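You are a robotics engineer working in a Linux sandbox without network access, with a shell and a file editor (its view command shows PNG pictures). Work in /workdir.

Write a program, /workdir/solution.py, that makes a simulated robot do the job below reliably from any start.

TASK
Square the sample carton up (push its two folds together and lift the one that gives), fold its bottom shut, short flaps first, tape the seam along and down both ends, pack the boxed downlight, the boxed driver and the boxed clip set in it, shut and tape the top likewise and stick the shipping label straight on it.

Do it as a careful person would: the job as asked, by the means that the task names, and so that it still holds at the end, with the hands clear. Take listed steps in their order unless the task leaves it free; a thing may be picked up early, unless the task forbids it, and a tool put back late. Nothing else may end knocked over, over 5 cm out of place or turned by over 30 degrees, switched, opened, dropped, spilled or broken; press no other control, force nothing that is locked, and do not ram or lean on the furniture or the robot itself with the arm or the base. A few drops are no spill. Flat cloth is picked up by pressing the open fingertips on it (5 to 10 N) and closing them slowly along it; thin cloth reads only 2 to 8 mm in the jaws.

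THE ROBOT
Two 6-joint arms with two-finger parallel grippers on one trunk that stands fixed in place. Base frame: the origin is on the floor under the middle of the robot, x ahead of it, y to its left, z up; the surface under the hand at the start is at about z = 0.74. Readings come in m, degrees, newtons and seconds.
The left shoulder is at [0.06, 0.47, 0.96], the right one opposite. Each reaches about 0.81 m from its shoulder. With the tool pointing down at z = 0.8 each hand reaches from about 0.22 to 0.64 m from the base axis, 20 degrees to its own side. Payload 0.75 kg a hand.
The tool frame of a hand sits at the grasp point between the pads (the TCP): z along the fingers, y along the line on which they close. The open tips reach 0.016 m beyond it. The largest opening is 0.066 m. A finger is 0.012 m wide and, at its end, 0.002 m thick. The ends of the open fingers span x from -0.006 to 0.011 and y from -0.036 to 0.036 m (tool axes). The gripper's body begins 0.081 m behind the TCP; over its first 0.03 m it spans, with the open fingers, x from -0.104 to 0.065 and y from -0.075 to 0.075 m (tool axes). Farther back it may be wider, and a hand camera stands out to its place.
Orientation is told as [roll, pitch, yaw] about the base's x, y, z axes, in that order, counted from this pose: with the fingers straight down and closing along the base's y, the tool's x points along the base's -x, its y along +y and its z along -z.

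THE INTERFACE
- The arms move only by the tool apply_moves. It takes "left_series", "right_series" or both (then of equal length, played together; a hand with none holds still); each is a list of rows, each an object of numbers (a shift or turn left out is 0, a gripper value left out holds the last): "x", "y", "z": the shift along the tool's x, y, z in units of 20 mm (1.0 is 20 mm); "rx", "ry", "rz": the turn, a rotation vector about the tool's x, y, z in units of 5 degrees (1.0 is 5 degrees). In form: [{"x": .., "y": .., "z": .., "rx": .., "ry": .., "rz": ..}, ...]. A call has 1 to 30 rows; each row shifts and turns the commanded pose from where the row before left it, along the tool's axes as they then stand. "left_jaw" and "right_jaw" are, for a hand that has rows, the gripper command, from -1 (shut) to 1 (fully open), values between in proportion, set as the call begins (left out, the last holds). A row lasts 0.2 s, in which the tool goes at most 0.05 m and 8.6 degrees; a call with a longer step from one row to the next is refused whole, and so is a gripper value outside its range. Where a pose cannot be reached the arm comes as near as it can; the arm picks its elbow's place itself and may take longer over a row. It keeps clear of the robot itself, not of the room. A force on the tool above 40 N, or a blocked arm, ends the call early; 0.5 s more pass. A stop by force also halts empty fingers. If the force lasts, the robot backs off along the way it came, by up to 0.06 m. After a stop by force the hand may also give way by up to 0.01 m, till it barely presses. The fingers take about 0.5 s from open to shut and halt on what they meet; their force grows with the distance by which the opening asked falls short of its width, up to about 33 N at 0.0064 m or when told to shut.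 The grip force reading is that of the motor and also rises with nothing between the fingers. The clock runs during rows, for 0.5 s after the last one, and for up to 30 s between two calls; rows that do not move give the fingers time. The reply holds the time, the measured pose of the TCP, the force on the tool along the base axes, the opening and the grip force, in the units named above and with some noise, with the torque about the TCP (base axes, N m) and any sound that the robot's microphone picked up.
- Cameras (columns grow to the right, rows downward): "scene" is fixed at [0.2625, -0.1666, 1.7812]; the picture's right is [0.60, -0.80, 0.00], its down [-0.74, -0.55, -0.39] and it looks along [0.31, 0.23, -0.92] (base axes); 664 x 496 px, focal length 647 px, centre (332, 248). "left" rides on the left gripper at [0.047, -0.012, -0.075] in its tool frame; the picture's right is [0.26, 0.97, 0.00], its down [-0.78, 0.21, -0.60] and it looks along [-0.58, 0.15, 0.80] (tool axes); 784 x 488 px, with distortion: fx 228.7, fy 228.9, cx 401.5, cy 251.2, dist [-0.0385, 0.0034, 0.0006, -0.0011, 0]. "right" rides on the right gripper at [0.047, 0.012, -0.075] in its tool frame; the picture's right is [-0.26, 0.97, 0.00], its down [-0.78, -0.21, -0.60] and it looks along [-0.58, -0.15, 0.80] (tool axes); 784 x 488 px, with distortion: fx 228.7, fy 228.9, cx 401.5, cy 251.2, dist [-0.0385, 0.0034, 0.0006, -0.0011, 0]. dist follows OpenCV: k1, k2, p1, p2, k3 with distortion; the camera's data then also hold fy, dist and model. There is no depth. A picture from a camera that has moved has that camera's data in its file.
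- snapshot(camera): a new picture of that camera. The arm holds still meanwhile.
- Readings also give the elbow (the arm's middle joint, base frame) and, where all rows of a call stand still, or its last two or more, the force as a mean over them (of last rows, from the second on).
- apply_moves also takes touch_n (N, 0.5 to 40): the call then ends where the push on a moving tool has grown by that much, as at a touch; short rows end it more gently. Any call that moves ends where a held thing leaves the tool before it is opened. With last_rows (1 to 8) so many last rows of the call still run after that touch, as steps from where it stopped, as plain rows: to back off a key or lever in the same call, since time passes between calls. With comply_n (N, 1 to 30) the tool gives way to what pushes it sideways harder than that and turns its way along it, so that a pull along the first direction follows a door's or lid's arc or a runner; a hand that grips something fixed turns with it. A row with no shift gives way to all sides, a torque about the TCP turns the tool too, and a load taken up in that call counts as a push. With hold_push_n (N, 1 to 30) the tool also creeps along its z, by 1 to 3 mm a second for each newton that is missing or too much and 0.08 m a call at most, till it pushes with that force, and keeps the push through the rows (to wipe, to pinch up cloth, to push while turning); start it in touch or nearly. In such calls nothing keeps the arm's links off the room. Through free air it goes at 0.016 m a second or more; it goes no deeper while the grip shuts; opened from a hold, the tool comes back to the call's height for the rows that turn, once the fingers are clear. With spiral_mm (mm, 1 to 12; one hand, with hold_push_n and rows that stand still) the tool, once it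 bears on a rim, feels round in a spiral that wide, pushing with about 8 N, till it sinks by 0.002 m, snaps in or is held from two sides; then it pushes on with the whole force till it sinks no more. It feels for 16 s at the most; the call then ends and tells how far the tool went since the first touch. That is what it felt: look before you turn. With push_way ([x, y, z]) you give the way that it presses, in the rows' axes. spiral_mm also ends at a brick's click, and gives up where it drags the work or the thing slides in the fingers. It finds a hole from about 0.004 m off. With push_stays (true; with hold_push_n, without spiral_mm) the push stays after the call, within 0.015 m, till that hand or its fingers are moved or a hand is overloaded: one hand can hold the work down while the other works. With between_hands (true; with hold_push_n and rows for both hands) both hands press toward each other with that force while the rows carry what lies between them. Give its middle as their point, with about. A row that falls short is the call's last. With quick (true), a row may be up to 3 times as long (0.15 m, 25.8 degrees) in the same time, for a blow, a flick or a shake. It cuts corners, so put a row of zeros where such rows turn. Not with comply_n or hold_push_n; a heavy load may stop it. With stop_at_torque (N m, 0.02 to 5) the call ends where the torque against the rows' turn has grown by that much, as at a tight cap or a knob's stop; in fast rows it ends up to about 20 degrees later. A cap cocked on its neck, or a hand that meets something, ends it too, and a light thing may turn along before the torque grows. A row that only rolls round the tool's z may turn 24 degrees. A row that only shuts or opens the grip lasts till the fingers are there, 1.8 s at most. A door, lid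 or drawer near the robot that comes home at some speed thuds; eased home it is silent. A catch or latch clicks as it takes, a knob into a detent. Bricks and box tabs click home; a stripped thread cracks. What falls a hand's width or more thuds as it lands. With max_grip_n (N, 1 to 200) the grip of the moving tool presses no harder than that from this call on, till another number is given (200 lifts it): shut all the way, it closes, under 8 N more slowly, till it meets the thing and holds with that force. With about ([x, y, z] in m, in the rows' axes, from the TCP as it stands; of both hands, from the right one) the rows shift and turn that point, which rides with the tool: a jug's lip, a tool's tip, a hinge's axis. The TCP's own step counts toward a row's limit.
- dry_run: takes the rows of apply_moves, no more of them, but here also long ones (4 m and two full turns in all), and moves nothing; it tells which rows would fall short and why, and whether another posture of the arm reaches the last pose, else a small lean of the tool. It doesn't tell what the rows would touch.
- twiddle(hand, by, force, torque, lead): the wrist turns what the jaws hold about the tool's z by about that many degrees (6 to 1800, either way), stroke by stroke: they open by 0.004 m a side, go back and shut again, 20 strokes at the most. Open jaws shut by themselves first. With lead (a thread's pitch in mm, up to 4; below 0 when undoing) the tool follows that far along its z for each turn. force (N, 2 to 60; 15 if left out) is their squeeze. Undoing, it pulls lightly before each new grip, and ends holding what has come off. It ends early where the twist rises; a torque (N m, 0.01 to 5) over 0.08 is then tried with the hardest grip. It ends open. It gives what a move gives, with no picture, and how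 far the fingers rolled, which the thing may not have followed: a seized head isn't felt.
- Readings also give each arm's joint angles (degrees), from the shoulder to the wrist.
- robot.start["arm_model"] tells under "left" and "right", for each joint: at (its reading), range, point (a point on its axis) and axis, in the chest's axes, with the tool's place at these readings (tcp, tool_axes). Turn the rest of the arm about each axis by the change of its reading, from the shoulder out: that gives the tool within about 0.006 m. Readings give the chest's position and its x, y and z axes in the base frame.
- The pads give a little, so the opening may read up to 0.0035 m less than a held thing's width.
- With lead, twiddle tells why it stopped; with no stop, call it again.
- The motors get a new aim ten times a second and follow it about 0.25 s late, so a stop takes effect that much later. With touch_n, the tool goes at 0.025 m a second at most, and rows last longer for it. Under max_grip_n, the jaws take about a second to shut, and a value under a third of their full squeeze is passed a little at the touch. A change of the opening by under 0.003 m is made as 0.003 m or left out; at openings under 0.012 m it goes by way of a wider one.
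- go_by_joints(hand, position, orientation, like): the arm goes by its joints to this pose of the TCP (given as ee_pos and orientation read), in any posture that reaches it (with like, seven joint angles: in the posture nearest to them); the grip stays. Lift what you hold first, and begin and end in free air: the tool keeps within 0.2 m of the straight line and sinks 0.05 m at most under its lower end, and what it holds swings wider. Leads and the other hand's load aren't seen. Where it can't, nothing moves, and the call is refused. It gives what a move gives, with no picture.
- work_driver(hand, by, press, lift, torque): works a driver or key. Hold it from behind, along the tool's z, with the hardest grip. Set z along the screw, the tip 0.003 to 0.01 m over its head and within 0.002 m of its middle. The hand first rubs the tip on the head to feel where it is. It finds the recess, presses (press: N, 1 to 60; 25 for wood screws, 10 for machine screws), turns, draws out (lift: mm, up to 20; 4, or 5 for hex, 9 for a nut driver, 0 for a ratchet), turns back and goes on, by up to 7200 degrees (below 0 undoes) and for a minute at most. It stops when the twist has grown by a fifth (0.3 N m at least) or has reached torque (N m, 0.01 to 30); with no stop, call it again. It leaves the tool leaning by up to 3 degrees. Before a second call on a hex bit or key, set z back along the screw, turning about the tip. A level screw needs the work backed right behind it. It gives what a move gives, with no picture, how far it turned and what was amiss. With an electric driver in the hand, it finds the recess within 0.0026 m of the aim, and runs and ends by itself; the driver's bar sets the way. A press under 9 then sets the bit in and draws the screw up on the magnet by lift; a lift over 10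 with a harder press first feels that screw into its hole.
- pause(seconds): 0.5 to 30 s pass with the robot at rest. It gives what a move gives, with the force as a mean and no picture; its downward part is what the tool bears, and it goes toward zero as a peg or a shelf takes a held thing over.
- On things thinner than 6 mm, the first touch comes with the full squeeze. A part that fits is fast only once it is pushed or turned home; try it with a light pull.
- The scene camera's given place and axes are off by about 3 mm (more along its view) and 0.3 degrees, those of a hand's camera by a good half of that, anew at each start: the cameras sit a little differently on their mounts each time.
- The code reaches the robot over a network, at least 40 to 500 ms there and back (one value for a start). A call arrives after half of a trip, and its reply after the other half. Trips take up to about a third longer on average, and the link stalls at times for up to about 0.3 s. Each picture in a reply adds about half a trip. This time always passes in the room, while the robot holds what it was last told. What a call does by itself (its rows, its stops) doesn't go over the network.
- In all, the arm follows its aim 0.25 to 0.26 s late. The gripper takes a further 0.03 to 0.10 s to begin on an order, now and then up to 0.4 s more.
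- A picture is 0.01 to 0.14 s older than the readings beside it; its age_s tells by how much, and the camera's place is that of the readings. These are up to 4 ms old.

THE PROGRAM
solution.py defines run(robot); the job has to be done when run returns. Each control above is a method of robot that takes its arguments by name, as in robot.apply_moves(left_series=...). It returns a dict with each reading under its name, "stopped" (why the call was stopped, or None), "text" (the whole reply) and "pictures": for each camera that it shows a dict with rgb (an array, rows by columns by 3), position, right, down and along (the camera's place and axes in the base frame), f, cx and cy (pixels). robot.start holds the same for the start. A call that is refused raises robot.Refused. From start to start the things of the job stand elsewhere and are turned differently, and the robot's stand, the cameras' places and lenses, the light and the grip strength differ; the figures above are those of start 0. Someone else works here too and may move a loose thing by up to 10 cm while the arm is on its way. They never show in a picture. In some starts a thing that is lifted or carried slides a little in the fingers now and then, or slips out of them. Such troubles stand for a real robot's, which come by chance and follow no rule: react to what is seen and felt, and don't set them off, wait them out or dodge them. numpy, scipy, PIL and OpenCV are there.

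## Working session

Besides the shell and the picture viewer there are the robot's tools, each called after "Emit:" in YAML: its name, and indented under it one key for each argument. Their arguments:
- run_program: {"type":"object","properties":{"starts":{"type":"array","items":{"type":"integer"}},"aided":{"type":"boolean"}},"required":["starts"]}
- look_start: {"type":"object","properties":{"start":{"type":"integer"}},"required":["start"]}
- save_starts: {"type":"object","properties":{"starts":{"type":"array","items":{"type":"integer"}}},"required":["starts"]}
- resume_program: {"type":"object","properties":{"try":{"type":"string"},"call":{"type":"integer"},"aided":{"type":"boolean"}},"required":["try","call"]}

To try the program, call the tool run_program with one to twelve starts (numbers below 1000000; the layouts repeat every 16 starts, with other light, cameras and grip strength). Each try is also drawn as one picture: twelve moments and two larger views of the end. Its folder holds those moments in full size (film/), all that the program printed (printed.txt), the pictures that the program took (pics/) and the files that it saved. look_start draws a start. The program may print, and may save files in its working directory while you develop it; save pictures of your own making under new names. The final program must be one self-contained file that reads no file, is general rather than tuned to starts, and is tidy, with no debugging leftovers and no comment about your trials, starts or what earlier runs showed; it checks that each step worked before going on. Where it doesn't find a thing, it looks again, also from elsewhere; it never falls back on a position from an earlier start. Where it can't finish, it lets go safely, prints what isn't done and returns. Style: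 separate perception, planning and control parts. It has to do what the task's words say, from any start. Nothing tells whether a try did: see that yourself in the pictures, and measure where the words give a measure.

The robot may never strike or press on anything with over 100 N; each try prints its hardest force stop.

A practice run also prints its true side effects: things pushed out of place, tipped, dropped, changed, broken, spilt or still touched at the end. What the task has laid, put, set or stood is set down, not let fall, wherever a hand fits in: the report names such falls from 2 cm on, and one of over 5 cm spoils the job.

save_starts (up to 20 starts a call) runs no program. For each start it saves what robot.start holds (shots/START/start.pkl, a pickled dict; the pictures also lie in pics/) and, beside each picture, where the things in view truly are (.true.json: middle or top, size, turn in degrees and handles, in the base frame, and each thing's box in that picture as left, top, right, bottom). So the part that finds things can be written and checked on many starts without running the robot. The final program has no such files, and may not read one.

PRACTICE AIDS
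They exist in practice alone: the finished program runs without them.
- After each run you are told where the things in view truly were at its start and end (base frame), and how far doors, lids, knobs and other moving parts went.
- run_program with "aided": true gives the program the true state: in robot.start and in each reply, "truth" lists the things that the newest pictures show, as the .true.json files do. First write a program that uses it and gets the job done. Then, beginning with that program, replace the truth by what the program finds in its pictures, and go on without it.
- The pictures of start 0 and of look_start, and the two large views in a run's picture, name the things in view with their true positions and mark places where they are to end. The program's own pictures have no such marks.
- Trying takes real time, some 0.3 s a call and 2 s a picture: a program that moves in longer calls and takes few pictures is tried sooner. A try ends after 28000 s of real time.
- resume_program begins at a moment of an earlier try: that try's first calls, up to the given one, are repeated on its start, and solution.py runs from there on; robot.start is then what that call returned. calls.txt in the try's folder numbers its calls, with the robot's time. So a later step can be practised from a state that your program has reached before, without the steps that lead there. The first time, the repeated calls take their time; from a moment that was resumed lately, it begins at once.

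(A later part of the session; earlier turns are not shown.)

```bash
cd /workdir && cat dev/src/60_job.py
```

```text
# ======================================================================================
# The job
# ======================================================================================

def columns(pairs):
    """Pairs of frames as the paths of the two hands."""
    return dict(zip(HANDS, map(list, zip(*pairs))))


def placed(frame, pairs):
    return columns([(frame @ left, frame @ right) for left, right in pairs])


def place_of(frame):
    return np.r_[frame.origin[:2], frame.yaw]


class Job:
    """The steps of the job, and what is known of the things. A step may be begun anew after a trouble."""

    def __init__(self, robot):
        self.rig = Rig(robot)
        self.left, self.right = self.rig.left, self.rig.right
        self.scene = self.work = self.carton = None
        self.expected = []
        self.box_grip = self.gun_home = self.gun_lift = self.hang = self.label_grip = None

    def steps(self):
        return [("finding the things", self.learn_arms),
                ("making room", self.make_room),
                ("squaring the carton up", self.square_up),
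                ("standing it up", self.stand_up),
                ("folding the bottom's short flaps", self.fold_short_flaps),
                ("shutting and taping the bottom", self.seal),
                ("turning the carton over", self.turn_over),
                *[("packing the " + name, partial(self.pack, name)) for name in BOX_SIZES],
                ("folding the top's short flaps", self.fold_short_flaps),
                ("shutting and taping the top", self.seal),
                ("laying the label on", self.lay_label),
                ("pressing the label on", self.press_label)]

    # ---- troubles

    def persist(self, step, hands=HANDS, tries=3):
        """Does a step. After a trouble it lets go with these hands, looks at the carton, and begins anew."""
        for tried in range(1, tries + 1):
            try:
                if tried > 1 and self.scene:
                    self.see_carton()
                return step()
            except Exception as trouble:
                DEV.trouble(self)  #dev
                print("Trouble:", trouble)
                for hand in hands[::-1]:
                    self.let_go(hand)
                if tried == tries:
                    raise

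    def let_go(self, hand):
        """Puts back what a hand still holds, opens it, backs it off and parks it."""
        rig, arm = self.rig, self.rig.arms[hand]
        with suppress(Trouble):
            if arm.load == "tape gun" and arm.opening > 0.012:
                self.put_gun_back()
            elif arm.load in BOX_SIZES and arm.opening > 0.02:
                rig.move(**{hand: [arm.aim.shifted(Z * max(0.0, TABLE + 0.26 - arm.aim.origin[2]))]}, speed=0.08)
                self.set_down(hand, self.scene.boxes[arm.load], above=0.2)
        arm.unload()
        if not arm.parked:
            with suppress(Trouble):
                rig.grip(hand, min(WIDEST, arm.opening + 0.015))
                rig.move(**{hand: [arm.aim.pushing().shifted(0.01 * Z - 0.04 * arm.aim.axes[:, 2])]}, speed=0.05)
            with suppress(Trouble):
                self.park(hand)

    # ---- getting about

    def park(self, *hands):
        """Takes the hands up and out to their own sides."""
        for arm in (self.rig.arms[hand] for hand in hands if not self.rig.arms[hand].parked):
            home = self.rig.calibration.true_tcp(arm.hand, PARKED) @ arm.tool
            raised = arm.aim.pushing().shifted(Z * max(0.0, 1.06 - arm.aim.origin[2]))
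            aside = raised.shifted((home.origin - raised.origin) * [0.5, 0.7, 0])
            paths = ([raised, home], [home]) if arm.planned[4] > 0 else ()
            for path in (*paths, [raised, aside], [aside], [raised]):
                if arm.can_follow(path):
                    self.rig.move(**{arm.hand: path}, speed=0.24)
                    break
            self.rig.swing(arm.hand, PARKED)

    def approach(self, hand, path, opening=None):
        """Takes a hand to the first frame of a path, high in free air, in a posture that suits all of it."""
        arm, jaws = self.rig.arms[hand], None if opening is None else {hand: opening}
        top = max(arm.aim.origin[2], path[0].origin[2])
        way = [frame.pushing().shifted(Z * (top - frame.origin[2])) for frame in (arm.aim, path[0])]
        if not arm.can_follow(way + path):
            self.park(hand)
            way = [path[0]]
            if not arm.can_follow(path):
                self.rig.swing(hand, arm.posture_for(path))
        self.rig.move(**{hand: way + path[:1]}, speed=0.24, jaws=jaws)

    # ---- looking

    def tour(self, hand, poses):
        """The views of a parked hand from those of the poses that it reaches."""
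        views = []
        for pose in poses:
            if self.rig.arms[hand].can_follow([pose]):
                self.rig.move(**{hand: [pose]}, speed=0.24, jaws={hand: WIDEST})
                views.append(self.rig.look(hand))
        self.park(hand)
        return views

    def search(self, what, find, near, views=None):
        """What find() makes of the views. Where that is nothing, the parked hands look again from elsewhere."""
        views = views or self.rig.look_around()
        found = find(views)
        for hand in sorted(HANDS, key=lambda hand: -SIDE[hand] * near[1]):
            if found is None and self.rig.arms[hand].parked:
                DEV.log("ELSEWHERE", what, hand, getattr(DEV, "fits", ""))  #dev
                views += self.tour(hand, lookouts(hand, near))
                found = find(views)
        if found is None:
            raise Trouble(f"the {what} is not to be seen")
        return found

    def see_flat_carton(self):
        find = partial(find_flat_carton, near=place_of(self.carton.frame), screen=self.scene.obstacles())
        place = self.search("flat carton", find, self.carton.frame.origin)
        self.carton = flat_carton(*place)
        DEV.carton(self, "flat")  #dev
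        return place

    def see_carton(self):
        """Looks whether the carton has become as expected or is as it was, and how it stands."""
        guesses = self.expected + [self.carton]
        find = partial(find_carton, guesses=guesses, screen=self.scene.obstacles())
        self.carton, self.expected = self.search("carton", find, guesses[0].frame.origin), []
        DEV.carton(self, "seen " + DEV.fits)  #dev

    def see_box(self, name, views=None):
        def find(views):
            return (find_box(views, name, place_of(known.frame), known.floor, screen)
                    or find_box(views, name, screen=screen))

        known, screen = self.scene.boxes[name], self.scene.obstacles(but=name) + self.carton.solids()
        box = self.search(name, find, known.frame.origin, views)
        box.frame = box.frame.turned(turn(Z, 180 * (box.frame.axes[:, 0] @ known.frame.axes[:, 0] < 0)))
        self.scene.boxes[name] = box
        DEV.things("est %s %.0f" % ((box.frame.origin * 1000).round(), box.frame.yaw), name)  #dev
        return box

    def see_gun(self, views=None):
        def find(views):
            return find_gun(views, place_of(self.scene.gun), screen) or find_gun(views, screen=screen)

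        screen = self.scene.obstacles(but="gun") + self.carton.solids()
        self.scene.gun = self.search("tape gun", find, self.scene.gun.origin, views)
        DEV.things("est %s %.0f" % ((self.scene.gun.origin * 1000).round(), self.scene.gun.yaw), "gun")  #dev
        return self.scene.gun

    def see_held_gun(self):
        """Looks how the gun hangs in the hand, and makes its roller the tool."""
        arm = self.right
        fit = fit_held_gun(self.rig.look("right"), self.rig.look("scene"), arm.tcp @ GUN_GRIP.inverse(), self.hang)
        DEV.log("   in hand", fit.numbers * [1e3, 1e3, 1e3, 1, 1, 1], fit.matched, fit.expected)  #dev
        if arm.opening < 0.012:
            raise Trouble("the tape gun is not in the hand")
        if fit.share > 0.33:
            self.hang = fit.numbers
        arm.tool = gun_as_tool(self.hang)

    def see_label(self, near, views=None):
        find = partial(find_laid_label, near=near, screen=self.carton.solids())
        label = self.search("label", find, near.origin, views)
        DEV.things("est %s %.1f" % ((label.origin * 1000).round(), label.yaw), "shipping")  #dev
        return label

    def learn_arms(self):
        """Finds out where the hands truly are from many views of the flat carton, and finds the things."""
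        rig = self.rig
        views = [rig.look("scene")]
        for hand in HANDS:
            rig.swing(hand, PARKED)
        views += rig.look_around()
        rig.calibration.learn_tints(views)
        place = guess_flat_carton([rig.calibration.correct(view) for view in views])
        for hand in HANDS:
            views += self.tour(hand, calibration_tour(hand, np.r_[place[:2], TABLE]))
        place, shares = calibrate(rig.calibration, views, place)
        DEV.log("cal", place * [1000, 1000, 1], (np.array(shares) * 100).astype(int), *[rig.calibration.of_arm(h)[0] for h in HANDS])  #dev
        if sorted(shares)[3] < 0.55:
            raise Trouble("the views of the carton do not agree")
        self.carton = flat_carton(*place)
        DEV.carton(self, "flat")  #dev
        left, right = (np.array([0.45, y, TABLE]) for y in (0.25, -0.35))
        self.scene = Scene(*find_table(views), self.search("label", find_label, right, views),
                           self.search("tape gun", find_gun, right, views),
                           {name: self.search(name, partial(find_box, name=name), left, views) for name in BOX_SIZES})
        DEV.log("table", self.scene.front, self.scene.left, self.scene.leaflet.origin * 1000)  #dev

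    # ---- making room

    def make_room(self):
        """Sets the boxes aside and slides the flat carton to where both arms can open it."""
        views = self.rig.look_around()
        for name in BOX_SIZES:
            self.see_box(name, views)
        self.work = choose_work_place(self.scene)
        start, goal = self.see_flat_carton(), choose_flat_place(self.scene, self.work)
        zone = work_zone(self.scene, [start, (start + goal) / 2, goal])
        astray = [name for name, box in self.scene.boxes.items()
                  if zone.distance(box.solids().skin()).min() < 0 or not is_handy(self.scene, name, box)]
        while astray:
            moved = next((name for name in astray if self.set_aside(name, zone)), None)
            if moved:
                astray.remove(moved)
            elif not any(self.hand_over(name) or self.draw_in(name) for name in astray):
                raise Trouble(f"the {astray[0]} cannot be set aside")
        self.park("left")
        start = self.see_flat_carton()
        if norm((start - goal) / [0.012, 0.015, 5]) > 1:
            self.slide_flat_carton(start, goal)
            if norm((self.see_flat_carton() - goal) / [0.025, 0.03, 10]) > 1:
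                raise Trouble("the flat carton has not slid to its place")

    def set_aside(self, name, zone):
        """Sets a box outside the zone with the left hand, if that can be done."""
        obstacles = self.scene.obstacles(but=name)
        if not self.carton.lies:
            obstacles = obstacles + self.carton.solids()
        plan = plan_transfer("left", self.scene.boxes[name], storage_places(self.scene, name, zone), obstacles)
        if plan:
            self.transfer("left", name, *plan)
        return plan is not None

    def hand_over(self, name):
        """Has the right hand lay a box on the flat carton for the left one, if that can be done."""
        box, (x, y, _) = self.scene.boxes[name], self.carton.ground.at([-0.02, 0.0, 0.0])
        spots = [lying_box(box.size, x, y, box.frame.yaw + turned, TABLE + 0.011) for turned in (0, 30, -30, 60, -60)]
        plan = plan_transfer("right", box, spots, self.scene.obstacles(but=name)) if box.floor < TABLE + 0.005 else None
        if plan:
            self.park("left")
            self.transfer("right", name, *plan)
            self.park("right")
        return plan is not None

    def draw_in(self, name):
        """Draws a far box nearer with a fingertip on its top, if that can be done."""
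        rig, box = self.rig, self.scene.boxes[name]
        plan = plan_drawing_in(box, self.scene.obstacles(but=name))
        if plan:
            tips, pull = plan
            self.approach("left", [hover_over(tips).pushing(), tips], WIDEST)
            if norm(self.see_box(name, rig.look_around("left")).frame.origin - box.frame.origin) > 0.01:
                raise Trouble(f"the {name} has been moved")
            rig.move(left=[tips.shifted(0.008 * Z).pushing()], settle=True)
            tips = tips.shifted(-Z * rig.press(-Z, left=tips)["left"])
            rig.move(left=[tips.shifted(pull)], speed=0.03)
            DEV.hands(self, "drawn")  #dev
            rig.move(left=[hover_over(tips.shifted(pull)).pushing()])
            self.scene.boxes[name] = Box(box.frame.shifted(pull), box.size)
            if norm(self.see_box(name, rig.look_around("left")).frame.origin - box.frame.origin) < 0.01:
                raise Trouble(f"the {name} does not come nearer")
        return plan is not None

    def transfer(self, hand, name, grip, spot):
        self.pick_box(hand, name, grip)
        self.set_down(hand, spot)
        if norm(self.see_box(name, self.rig.look_around(hand)).frame.origin - spot.frame.origin) > 0.025:
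            raise Trouble(f"the {name} does not lie where it was set")

    def pick_box(self, hand, name, grip):
        rig, arm, known = self.rig, self.rig.arms[hand], self.scene.boxes[name]
        self.approach(hand, [hover_over(known.frame @ grip), known.frame @ grip], WIDEST)
        box = self.see_box(name, rig.look_around(hand))
        if norm(known.frame.offset_to(box.frame) / ([0.012] * 3 + [10] * 3)) > 1:
            raise Trouble(f"the {name} has been moved")
        tips = box.frame @ grip
        rig.move(**{hand: [hover_over(tips), tips.shifted(-0.035 * tips.axes[:, 2])]}, settle=True)
        rig.move(**{hand: [tips]}, speed=0.06, settle=True)
        rig.grip(hand, 0.0)
        DEV.hands(self, "at " + name)  #dev
        arm.load, self.box_grip = name, aligned(grip)
        rig.move(**{hand: [hover_over(tips)]})
        DEV.hands(self, "has " + name)  #dev
        if abs(arm.opening - box.size[1]) > 0.006:
            raise Trouble(f"the {name} is not in the hand")

    def set_down(self, hand, spot, above=0.0):
        """Carries the box that a hand holds to a spot, and sets it down there."""
        rig, arm, tips = self.rig, self.rig.arms[hand], spot.frame @ self.box_grip
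        way = carrying(hand, arm.aim, hover_over(tips).shifted(above * Z))
        rig.move(**{hand: way + [tips.shifted(0.015 * Z)]}, settle=True)
        rig.move(**{hand: [tips.shifted(0.001 * Z)]}, speed=0.04)
        rig.grip(hand, WIDEST)
        self.scene.boxes[arm.load] = spot
< truncated lines 301-466 >
...0.03)
        DEV.peek(self, "onward")  #dev
        rig.wait(40)
        rig.move(left=bend[:3:-1], speed=0.04)
        rig.grip("left", 0.03)
        rig.move(left=[frame @ pinching_far_flap(42, 0.07)], speed=0.06)
        self.park(*HANDS)
        self.see_carton()
        if self.carton.upper[3] < 25:
            raise Trouble("the long flap does not stay bent")

    def come_to_flap(self, hand, near, fold):
        near = [self.carton.frame @ tips for tips in near]
        self.approach(hand, near + fold, WIDEST if hand == "left" else 0.0)
        self.rig.move(**{hand: near}, settle=True)

    def fold_long_flaps(self):
        """Folds both long flaps shut, and leaves the left hand holding them."""
        rig = self.rig
        if self.carton.upper[2] < 15:
            self.place_carton(self.work, SEAM)
        if self.carton.upper[3] < 25:
            self.bend_far_flap()
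        frame, (first, pairs) = self.carton.frame, plan_long_flaps()
        first, fold = [frame @ tips for tips in first], placed(frame, pairs)
        self.come_to_flap("left", way_to_flap(on_far_flap, 25), first + fold["left"])
        self.expected = [self.carton.with_flaps(90, 90, *long) for long in ((90, 90), (40, 90), (90, 45), (45, 45))]
        rig.move(left=first + fold["left"][:1], speed=0.03)
        DEV.peek(self, "first")  #dev
        self.come_to_flap("right", way_to_flap(on_near_flap), fold["right"])
        rig.move(**fold, speed=0.03)
        DEV.peek(self, "longs")  #dev
        rig.press(-Z, left=frame @ holding_seam(13))
        rig.move(right=[self.right.aim.pushing().shifted(frame.axes @ [-0.03, 0.09, 0.09])])
        self.park("right")
        self.see_carton()
        DEV.hands(self, "held")  #dev
        self.check_shut()

    def check_shut(self):
        if min(self.carton.upper[LONG]) < 80:
            self.expected = [self.carton.with_flaps(90, 90, 45, 45)]
            raise Trouble("the long flaps are not shut")

    # ---- taping

    def seal(self):
        """Shuts the long flaps and tapes them."""
        if self.left.parked:
            self.fold_long_flaps()
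            DEV.here(self, "tape")  #dev
        self.persist(self.tape_seam, ("right",), 2)
        self.persist(self.return_gun, ("right",))
        self.expected = [self.carton.with_flaps(90, 90, *long) for long in ((90, 90), (45, 90), (90, 45), (45, 45))]
        self.see_carton()
        self.check_shut()

    def plan_gun_lift(self):
        def spare(lift):
            path = lift.taking()
            return max((self.right.spare(path, joints) for joints in self.right.postures(path[0])[1:]), default=0.0)

        lifts = (GunLift(self.scene.gun, *lean, sweep) for lean in GUN_LEANS for sweep in GUN_SWEEPS)
        lift = first_good(lifts, spare, 6.0)
        DEV.log("   lift", lift.lean, lift.pitch, lift.sweep, spare(lift))  #dev
        if spare(lift) < 1 or self.scene.gun.axes[2, 2] < 0:
            raise OutOfReach("the tape gun lies so that it cannot be taken")
        return lift

    def take_gun(self):
        """Takes the gun by its handle, with the wrist flipped."""
        rig, arm, known = self.rig, self.right, self.see_gun()
        rig.swing("right", arm.postures(self.plan_gun_lift().grip(0.13))[1])
        rig.grip("right", WIDEST)
        if norm(self.see_gun(rig.look_around("right")).origin - known.origin) > 0.015:
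            raise Trouble("the tape gun has been moved")
        lift = self.gun_lift = self.plan_gun_lift()
        rig.move(right=[lift.grip(0.13), lift.grip(0.06)], settle=True, jaws={"right": GUN_OPENING})
        rig.move(right=[lift.grip()] * 3, speed=0.06)
        DEV.hands(self, "at gun")  #dev
        rig.grip("right", 0.0)
        self.gun_home, self.hang, arm.tool = self.gun_home or lift.gun, lift.hang, gun_as_tool(lift.hang, 90)
        arm.load, arm.weight, arm.weight_centre = "tape gun", GUN_WEIGHT, GUN_GRIP.local(GUN_BALANCE)
        rig.move(right=lift.rollers(), speed=0.1)
        self.see_held_gun()

    def return_gun(self):
        """Sees to it that the gun lies where it was taken from."""
        def is_home():
            return norm(self.gun_home.offset_to(self.see_gun()) / ([0.035] * 3 + [22] * 3)) < 1

        if not self.right.load:
            if is_home():
                return
            self.take_gun()
        self.put_gun_back()
        self.park("right")
        if not is_home():
            raise Trouble("the tape gun does not lie in its place")

    def put_gun_back(self):
        rig, arm, lift = self.rig, self.right, replace(self.gun_lift, gun=self.gun_home)
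        away = [self.carton.frame @ roller for roller in plan_leaving_seam()]
        ahead = self.carton.frame.local(arm.aim.origin)
        if ahead[1] < 0.1:
            rise = arm.aim.pushing().shifted(Z * max(0.0, LID + 0.04 - ahead[2]))
            rig.move(right=[rise] + away[1 if ahead[0] > 0 else 2:])
        self.see_held_gun()
        DEV.gun(self, "back")  #dev
        arm.tool = FINGERTIP
        ways = (replace(lift, sweep=sweep, lean=lift.lean + more).laying(self.hang) for more in (0, 4) for sweep in GUN_SWEEPS)
        path = first_good(ways, arm.spare, 4.0)
        DEV.log("   lay", arm.spare(path))  #dev
        rig.move(right=path[:2], settle=True)
        rig.move(right=path[2:], speed=0.06)
        self.scene.gun = lift.gun
        arm.unload()
        rig.move(right=[arm.aim] * 2)
        rig.grip("right", GUN_OPENING)
        rig.move(right=[arm.aim.shifted(0.13 * Z).turned(turn(lift.gun.axes[:, 0], 6) @ turn(lift.gun.axes[:, 1], -6))])

    def tape_wall(self, end):
        """Runs the roller along an end wall, and presses harder wherever the tape is not heard to unroll."""
        rig, stops = self.rig, WALL_STOPS[end]
        for drift in WALL_DRIFTS[end]:
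            self.see_held_gun()
            frame, pry = self.carton.frame @ Frame(-drift * Y), 9
            z = min(stops[0], -0.012)
            rig.move(right=[frame @ on_wall(end, z, gap=0.008)], speed=0.05, settle=True)
            DEV.gun(self, "ready")  #dev
            rig.heard.clear()
            rig.move(right=[frame @ on_wall(end, z, 0, 4.5)], speed=0.04)
            for count, z in enumerate(stops, 1):
                for pry in range(pry, 25, 3):
                    rig.move(right=[frame @ on_wall(end, z, pry, 4.5)] * 2, speed=0.03)
                    if rig.times_heard("rip") >= count:
                        break
                DEV.gun(self, "z %.0f pry %d rips %d" % (z * 1000, pry, rig.times_heard("rip")))  #dev
                if not rig.times_heard("rip"):
                    break
                pry = max(pry, 15)
            rig.move(right=[frame @ on_wall(end, z, pry / 3, gap=0.01)], speed=0.05)
            self.see_held_gun()
            if rig.times_heard("rip"):
                return
        raise Trouble("the tape does not take")

    def tape_top(self):
        """Runs the roller along the seam. The left hand gives way to it once the tape holds the flaps."""
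        rig, arm, frame = self.rig, self.right, self.carton.frame
        rig.heard.clear()
        rig.move(right=[frame @ on_top(-END - 0.012, gap=0.012, slope=95), frame @ on_top(0.014 - END, gap=0.012)], speed=0.08)
        self.see_held_gun()
        rig.move(right=[frame @ on_top(0.014 - END, gap=0.008)], speed=0.05, settle=True)
        seam = frame.shifted(-Z * rig.press(-Z, right=frame @ on_top(0.014 - END, 9))["right"])
        DEV.gun(self, "on top")  #dev
        rig.move(right=[seam @ on_top(-0.04, 9)], speed=0.03)
        DEV.gun(self, "third rips %d" % rig.times_heard("rip"))  #dev
        rig.move(left=[frame @ holding_seam(0).shifted([0.01, 0, 0.02]), frame @ holding_aside(up=0.02)], settle=True)
        rig.press(-Z, left=frame @ holding_aside(8))
        rig.move(right=[seam @ on_top(END - 0.04, 9)], speed=0.03)
        height = arm.aim.origin[2]
        self.see_held_gun()
        seam = seam.shifted(Z * (arm.aim.origin[2] - height))
        rig.move(right=[seam @ on_top(END - 0.002, 9)], speed=0.03)
        DEV.gun(self, "end rips %d" % rig.times_heard("rip"))  #dev
        rig.move(right=[frame @ on_top(END - 0.002, gap=0.01)], speed=0.05)

    def tape_seam(self):
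        """Tapes the shut flaps that the left hand holds: up one end, along the seam and down the other end."""
        rig, frame = self.rig, self.carton.frame
        self.take_gun()
        rig.move(right=[frame @ on_wall(-1, z, gap=gap) for z, gap in ((0.03, 0.04), (-0.045, 0.015))])
        self.tape_wall(-1)
        self.tape_top()
        rig.move(left=[self.left.aim.pushing(-18 * Z)], speed=0.03)
        rig.move(right=[frame @ on_wall(1, z, gap=gap) for z, gap in ((0.018, 0.0), (0.0, 0.01))], speed=0.08)
        self.tape_wall(1)
        rig.move(right=[frame @ plan_leaving_seam()[0]], speed=0.08)
        rig.move(left=[frame @ holding_aside(up=up) for up in (0.0, 0.06)])
        self.park("left")

    # ---- packing

    def pack(self, name):
        """Packs a box, unless it has slipped into the carton already, and sees that it is in there."""
        if seen_inside(self.rig.look_around(), self.carton, name) < 0.3:
            self.place_carton(choose_packing_place(self.scene), 180)
            self.put_in(name, *self.plan_putting_in(name))
            inside = seen_inside(self.rig.look_around("left"), self.carton, name)
            DEV.things("inside %.2f" % inside, "boxed")  #dev
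            self.park("left")
            if inside < 0.3:
                raise Trouble(f"the {name} is not to be seen in the carton")
        del self.scene.boxes[name]

    def plan_putting_in(self, name):
        """The grip on a box and its turn in the carton. A box that does not lie handy is first set so."""
        for _ in range(3):
            plan = plan_packing(self.see_box(name), name, self.carton, self.scene.obstacles(but=name) + self.carton.solids())
            if plan:
                return plan
            zone = Solids([block([-0.17, -0.15, -0.1], [0.17, 0.15, 0.1])]).placed(self.carton.frame)
            if not (self.set_aside(name, zone) or self.draw_in(name)):
                break
            self.park("left")
        raise OutOfReach(f"the {name} cannot be taken so that it goes into the carton")

    def put_in(self, name, grip, turned):
        rig = self.rig
        self.pick_box("left", name, grip)
        rig.move(left=[over_carton(self.left.aim)])
        self.see_carton()
        size = self.scene.boxes[name].size
        way_in = plan_way_in(self.carton, berth(self.carton, name, size, turned) @ grip)
        rig.move(left=carrying("left", self.left.aim, way_in[0]))
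        rig.move(left=way_in[1:2], speed=0.06, settle=True)
        rig.move(left=way_in[2:], speed=0.04)
        DEV.peek(self, "in", name)  #dev
        rig.grip("left", size[1] + 0.007)
        self.left.unload()
        rig.move(left=way_in[2:3], speed=0.05)
        if name == "downlight":
            shove = plan_shoving(self.carton, way_in[-1])
            rig.move(left=shove[:1], speed=0.05)
            rig.move(left=shove[1:], speed=0.04, jaws={"left": 0.0})
            way_in = plan_way_in(self.carton, shove[-1])
        rig.move(left=way_in[1::-1], speed=0.08)

    # ---- the label

    def take_label(self):
        """Peels the label off its feeder, and makes the hinge of its pinched third the tool."""
        rig, arm = self.rig, self.right
        grip = self.label_grip = plan_label_grip(arm, self.scene, self.carton)
        lay = [frame @ grip.tips for frame in grip.laying(self.carton.frame @ LABEL_PLACE)]
        self.approach("right", grip.taking(self.scene.label) + grip.peeling(self.scene.label) + lay, LABEL_OPENING)
        known, self.scene.label = self.scene.label, self.see_label(self.scene.label, rig.look_around("right"))
        if norm(self.scene.label.origin - known.origin) > 0.015:
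            raise Trouble("the label has been moved")
        take = grip.taking(self.scene.label)
        rig.move(right=take[:3], speed=0.1, settle=True)
        rig.move(right=take[3:], speed=0.04, settle=True)
        DEV.peek(self, "at label", "shipping")  #dev
        rig.grip("right", 0.0)
        rig.move(right=grip.peeling(self.scene.label), speed=0.04)
        arm.tool = FINGERTIP @ grip.tips.inverse()

    def lay_label(self):
        """Lays the label along the carton's top, beside the seam. The left hand holds it there while the right one leaves."""
        rig, arm = self.rig, self.right
        self.take_label()
        self.see_carton()
        grip, place = self.label_grip, self.carton.frame @ LABEL_PLACE
        lay = grip.laying(place)
        rig.move(right=lay[:2], speed=0.1, settle=True)
        find = partial(fit_held_label, held=arm.pose, droops=LABEL_DROOPS, screen=self.carton.solids())
        arm.tool = arm.tcp.inverse() @ self.search("label in the hand", find, place.origin)
        DEV.things("held, goal %s %.1f" % ((place.origin * 1000).round(), place.yaw), "shipping")  #dev
        rig.move(right=lay[1:2], speed=0.04, settle=True)
        rig.move(right=lay[2:], speed=0.02)
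        arm.unload()
        self.dab(place, [(THIRD, 0.0), (0.01, 0.0), (0.028, 0.0)])
        rig.grip("right", 0.012)
        leave = grip.leaving(arm.aim)
        rig.move(right=leave[:2], speed=0.02)
        DEV.peek(self, "out", "shipping")  #dev
        rig.move(right=leave[2:])
        self.park("right")

    def press_label(self):
        self.dab(self.carton.frame @ LABEL_PLACE, [(x * THIRD, y) for y in (0.0, 0.024, -0.024) for x in (0, -1.1, 1.1)])
        self.rig.move(left=[self.left.aim.pushing().shifted(0.07 * Z)])
        self.park("left")
        self.see_carton()
        label = self.see_label(self.carton.frame @ LABEL_PLACE)
        if abs(wrap(label.yaw - self.carton.frame.yaw, 180)) > 8:
            raise Trouble("the label lies askew")

    def dab(self, label, spots):
        """Presses the left fingertips on one spot of the label after another, and stays on the last."""
        rig = self.rig
        if self.left.parked:
            self.approach("left", [dabbing(label, *spots[0], up=0.08), dabbing(label, THIRD), dabbing(label, -THIRD)], 0.0)
        else:
            rig.move(left=[self.left.aim.pushing().shifted(0.012 * Z)], speed=0.04)
        rig.move(left=[dabbing(label, *spots[0], up=0.012)], settle=True)
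        label = label.shifted(-Z * rig.press(-Z, left=dabbing(label, *spots[0], 8))["left"])
        path = [self.left.aim]
        for spot in spots[1:]:
            path += [path[-1].pushing().shifted(0.01 * Z), dabbing(label, *spot, up=0.01)] + [dabbing(label, *spot, 8)] * 3
        rig.move(left=path[1:], speed=0.04)


def run(robot):
    job = Job(robot)
    steps = job.steps()
    for done, (_, step) in enumerate(steps):
        try:
            job.persist(step)
        except Exception:
            print("Not done:", "; ".join(words for words, _ in steps[done:]))
            return
    print("The carton is packed, taped and labelled.")
```

```bash
cd /workdir && sed -n 298,470p dev/src/60_job.py; cat dev/src/40_planning.py; cat dev/dryall.sh
```

```text
        rig.move(**{hand: [tips.shifted(0.001 * Z)]}, speed=0.04)
        rig.grip(hand, WIDEST)
        self.scene.boxes[arm.load] = spot
        arm.unload()
        rig.move(**{hand: [hover_over(tips)]})

    def slide_flat_carton(self, start, goal):
        """Presses on the flat carton near its folds and slides it."""
        course = [pressing_flat(place, 0, 8) for place in [start] + plan_slide(self.scene, start, goal)]
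        above = [pressing_flat(start, 0.08, 0), pressing_flat(start, 0.01, 0)]
        for hand, path in columns(above + course).items():
            self.approach(hand, path, 0.0)
        self.rig.move(**columns(above[1:]), settle=True)
        lower = self.rig.press(-Z, **dict(zip(HANDS, course[0])))
        self.rig.move(**{hand: [tips.shifted(-lower[hand] * Z) for tips in path]
                         for hand, path in columns(course[1:]).items()}, speed=0.04)
        DEV.hands(self, "slid %s" % lower)  #dev
        self.rig.move(**columns([pressing_flat(goal, 0.005, 0), pressing_flat(goal, 0.08, 0)]), speed=0.06)
        self.carton = flat_carton(*goal)
        self.park(*HANDS)

    # ---- squaring the carton up and turning it

    def square_up(self):
        """Opens the flat carton, and bends it past square for a while so that it springs back to square."""
        for _ in range(4):
            if self.carton.corner > 82:
                return
            if self.carton.corner < 16:
                self.lift_fold()
            else:
                self.overbend()
            self.park(*HANDS)
            self.see_carton()
        raise Trouble("the carton does not stay square")

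    def expect_lying(self, ground, *corners):
        self.expected = [lying_carton(*ground.origin[:2], ground.yaw + 90, corner) for corner in corners]

    def lift_fold(self):
        """Pushes the two folds together, lifts the one that gives, and lets it down to where it then rests."""
        rig = self.rig
        near, lift, lower = (placed(self.carton.ground, part) for part in plan_opening())
        for hand in HANDS:
            self.approach(hand, near[hand] + lift[hand], 0.0)
        self.expect_lying(self.carton.ground, 30, 55)
        rig.move(**{hand: near[hand][1:2] for hand in HANDS}, settle=True)
        rig.move(**{hand: near[hand][2:] for hand in HANDS}, speed=0.04, settle=True)
        rig.move(**lift, speed=0.025)
        DEV.peek(self, "arc")  #dev
        rig.wait(15)
        rig.move(**lower, speed=0.06)

    def overbend(self):
        def slid(far):
            return self.carton.ground @ Frame(-far * Y)

        rig = self.rig
        slide = first_good(np.arange(0, 0.13, 0.02), lambda far: self.right.best_spare(
            [slid(far - 0.015) @ tips for tips in plan_overbend()[0]]), 8.0)
        DEV.log("   slide", slide)  #dev
        near, lift = (placed(self.carton.ground, part) for part in plan_straddling(self.carton.corner, slide))
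        for hand, opening in zip(HANDS, (0.0, STRADDLE - 0.004)):
            self.approach(hand, near[hand] + lift[hand], opening)
        self.expect_lying(slid(slide), 90, 65, 40)
        rig.move(**near, settle=True)
        rig.move(**lift, speed=0.035)
        DEV.peek(self, "square")  #dev
        ground = slid(slide - (self.left.pose.origin - self.left.aim.origin) @ self.carton.ground.axes[:, 1])
        ground = ground.shifted(-Z * (rig.press(-Z, right=ground @ astride_fold(88, 0, (3.5, -14)))["right"] + 0.001))
        rig.move(left=[ground @ at_fold(0.2, 0.04, -43), ground @ at_fold(0.3, 0.28, -30)])
        there, back = ([ground @ frame for frame in part] for part in plan_overbend())
        rig.move(right=there, speed=0.03, jaws={"right": STRADDLE})
        DEV.peek(self, "over")  #dev
        rig.wait(45)
        rig.move(right=back, speed=0.06, jaws={"right": STRADDLE + 0.004})

    def tumble(self, plan, goal):
        rig, paths = self.rig, {hand: plan.paths(hand) for hand in HANDS}
        for hand, opening in zip(HANDS, (WIDEST, 0.0)):
            self.approach(hand, sum(paths[hand], []), opening)
        self.expected = [goal]
        for stage, speed in enumerate((0.15, 0.02, 0.06, 0.06)):
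            rig.move(**{hand: paths[hand][stage] for hand in HANDS}, speed=speed, settle=stage == 0)
            DEV.peek(self, "tumble %d" % stage) if stage == 2 else None  #dev
        self.park(*HANDS)
        self.see_carton()

    def stand_up(self):
        """Stands the carton on its top flaps."""
        if self.carton.lies:
            self.tumble(plan_standing_up(self.carton, self.work), upright_carton(*self.work, 90))
        if self.carton.lies:
            raise Trouble("the carton has not stood up")

    def turn_over(self):
        goal = upright_carton(*choose_packing_place(self.scene), 180, closed_below=True)
        if not self.carton.closed_below:
            self.tumble(plan_flip(self.carton, goal), goal)
        if not self.carton.closed_below:
            raise Trouble("the carton has not turned over")

    def place_carton(self, place, yaw):
        """Pinches a long flap and draws the upright carton over the table, unless it already stands there."""
        rig = self.rig
        for _ in range(3):
            start = self.carton.frame
            goal = standing(*place, start.origin[2], yaw)
            if norm(start.offset_to(goal) / ([0.02] * 3 + [7] * 3)) < 1:
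                return
            path = first_good((plan_drag(start, goal, *pinch) for pinch in PINCHES), self.right.best_spare, 8.0)
            self.approach("right", path, 0.04)
            rig.move(right=path[1:2], speed=0.08, settle=True)
            self.expected = [replace(self.carton, frame=start.blend(goal, share)) for share in (1, 0.5)]
            rig.grip("right", 0.0)
            rig.move(right=path[1:-1], speed=0.04)
            rig.grip("right", 0.04)
            rig.move(right=path[-1:])
            self.park("right")
            self.see_carton()
        raise Trouble("the carton cannot be drawn to its place")

    # ---- the flaps

    def fold_short_flaps(self):
        """Folds the short flaps well past shut and keeps them so for a while, that they stay down."""
        rig, (most, rest) = self.rig, (126, 75) if self.carton.closed_below else (156, 99)
        if min(self.carton.upper[SHORT]) > 60:
            return
        self.place_carton(self.work, 90)
        near, fold, away = ({hand: [self.carton.frame @ tips for tips in plan_short_flap(hand, most)[k]]
                             for hand in HANDS} for k in range(3))
        for hand in HANDS:
            self.approach(hand, near[hand] + fold[hand], 0.0)
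        rig.move(**near, settle=True)
        self.expected = [self.carton.with_flaps(*short, 0, 0) for short in ((rest, rest), (rest, 20), (20, rest))]
        rig.move(**fold, speed=0.04)
        DEV.peek(self, "shorts")  #dev
        rig.wait(50)
        rig.move(**away, speed=0.08)
        self.park(*HANDS)
        self.see_carton()
        if min(self.carton.upper[SHORT]) < 60:
            raise Trouble("a short flap does not stay down")

    def bend_far_flap(self):
        """The left hand pinches its long flap and bends it so far that it stays half folded.

        Short flaps that stand up would bar it, so the right hand holds those down till it is over them.
        """
        rig, frame, barred = self.rig, self.carton.frame, min(self.carton.upper[SHORT]) < 93
        wedge = [frame @ wedging(z) for z in (0.12, 0.04, -0.032)]
        near = [frame @ pinching_far_flap(0, 0.07).shifted(up * Z) for up in (0.04, 0.0)]
        bend = [frame @ pinching_far_flap(angle) for angle in (0, 10, 20, 30, 42, 53, 64, 75)]
        self.approach("left", near + bend, 0.04)
        rig.move(left=near[1:], settle=True)
        if barred:
            self.approach("right", wedge, WIDEST)
            rig.move(right=wedge[1:2], settle=True)
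            rig.move(right=wedge[2:], speed=0.03)
            DEV.peek(self, "wedged")  #dev
        rig.move(left=bend[:1], speed=0.06, settle=True)
        rig.grip("left", 0.0)
        self.expected = [self.carton.with_flaps(*np.maximum(self.carton.upper[SHORT], 87), 0, 38)]
        rig.move(left=bend[:5], speed=0.03)
        if barred:
            rig.grip("right", 0.03)
            rig.move(right=wedge[1::-1] + [wedge[0].shifted(0.12 * frame.axes[:, 1])], speed=0.08)
        rig.move(left=bend[5:], speed=0.03)
        DEV.peek(self, "onward")  #dev
        rig.wait(40)
        rig.move(left=bend[:3:-1], speed=0.04)
        rig.grip("left", 0.03)


# ======================================================================================
# Planning: paths and postures
# ======================================================================================

# A parked hand is up at its own side, and its camera looks at the middle of the table.
PARKED = np.array([-25.0, -21.0, 100.0, 41.0, 108.0, -12.0])
CAMERA_PLACE = np.array([0.047, 0.0, -0.075])


def densify(paths, step, swing=6.0):
    """Paths of equally many frames, cut alike into short steps. Their first frames are left out."""
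    dense = [[] for _ in paths]
    for legs in zip(*(zip(path, path[1:]) for path in paths)):
        count = 1
        for a, b in legs:
            offset = a.offset_to(b)
            count = max(count, math.ceil(max(norm(offset[:3]) / step, norm(offset[3:]) / swing,
                                             norm(b.push - a.push) / 3, norm(b.twist - a.twist) / 0.2) - 1e-6))
        for frames, (a, b) in zip(dense, legs):
            frames += [a.blend(b, k / count) for k in range(1, count + 1)]
    return dense


def trace(hand, joints, tcps, margin=1.0):
    """The joint angles with which an arm follows closely spaced poses without a leap."""
    course = []
    for tcp in tcps:
        steps = [wrap(solution - joints) for solution in joint_solutions(hand, tcp)]
        if not steps:
            raise OutOfReach(f"the {hand} arm is too short to reach {np.round(tcp.origin, 2)}")
        step = min(steps, key=norm)
        joints = joints + step
        if joint_margin(joints) < margin or np.abs(step).max() > 60:
            raise OutOfReach(f"the {hand} arm's joints cannot follow at {np.round(tcp.origin, 2)}: {joints.round()}")
        course.append(joints)
    return course


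def first_good(options, merit, enough):
    """The first option with enough merit, or else the best."""
    rated = []
    for option in options:
        rated.append((merit(option), option))
        if rated[-1][0] >= enough:
            break
    return max(rated, key=lambda pair: pair[0])[1]


def peering(eye, target, side):
    """The fingertip's frame with which the hand's camera, standing out to one side, sees the target."""
    axes = axes_along(np.asarray(target) - eye, level(side)) @ turn(Y, 12)
    return Frame(eye - axes @ CAMERA_PLACE, axes) @ FINGERTIP


def calibration_tour(hand, target):
    """Poses that look at the target from many sides and with many turns of the wrist."""
    s = SIDE[hand]
    y = max(s * target[1], -0.06)
    stops = [(0.30, 0.42, 1.08, 30), (0.44, 0.34, 1.05, 75), (0.44, 0.12, 1.10, 110), (0.28, 0.10, 1.09, 60),
             (0.22, 0.26, 1.06, 0), (0.34, 0.13, 1.08, -30), (0.48, 0.30, 1.09, -75), (0.30, 0.18, 1.12, -130),
             (0.40, 0.44, 1.08, -110)]
    return [peering(np.array([x, s * (y + aside), z]), target, 180 + s * roll) for x, aside, z, roll in stops]


def lookouts(hand, target):
    """Poses at the hand's own side, clear of the upright carton, from which its camera sees the target."""
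    s = SIDE[hand]
    eyes = [np.array([x, s * y, z]) for x, y, z in ((0.24, 0.3, 1.15), (0.44, 0.28, 1.14), (0.42, 0.5, 1.1))]
    return [peering(eye, target, bearing((eye - target) * [1, 0.5, 0] - 0.2 * X)) for eye in eyes]
#!/bin/bash
cd /workdir; (./py dev/dry.py 0,1,2,3,4,5,6,7 > /tmp/d1.txt 2>&1 &  ./py dev/dry.py 8,9,10,11,12,13,14,15 > /tmp/d2.txt 2>&1; wait); cat /tmp/d1.txt /tmp/d2.txt | grep -E "FAIL|Error|File" | cut -c1-330;  cat /tmp/d1.txt /tmp/d2.txt | grep -oE "[a-zA-Z]+( [a-z]+)* -?[0-9]+ \([a-z_]+" | awk '{k=$0; sub(/ -?[0-9]+ /," ",k); v=$(NF-1); if(!(k in m)||v<m[k])m[k]=v; n[k]++} END{for(k in m)print k")",m[k],"x"n[k]}' | sort | tr '\n' ';'
```

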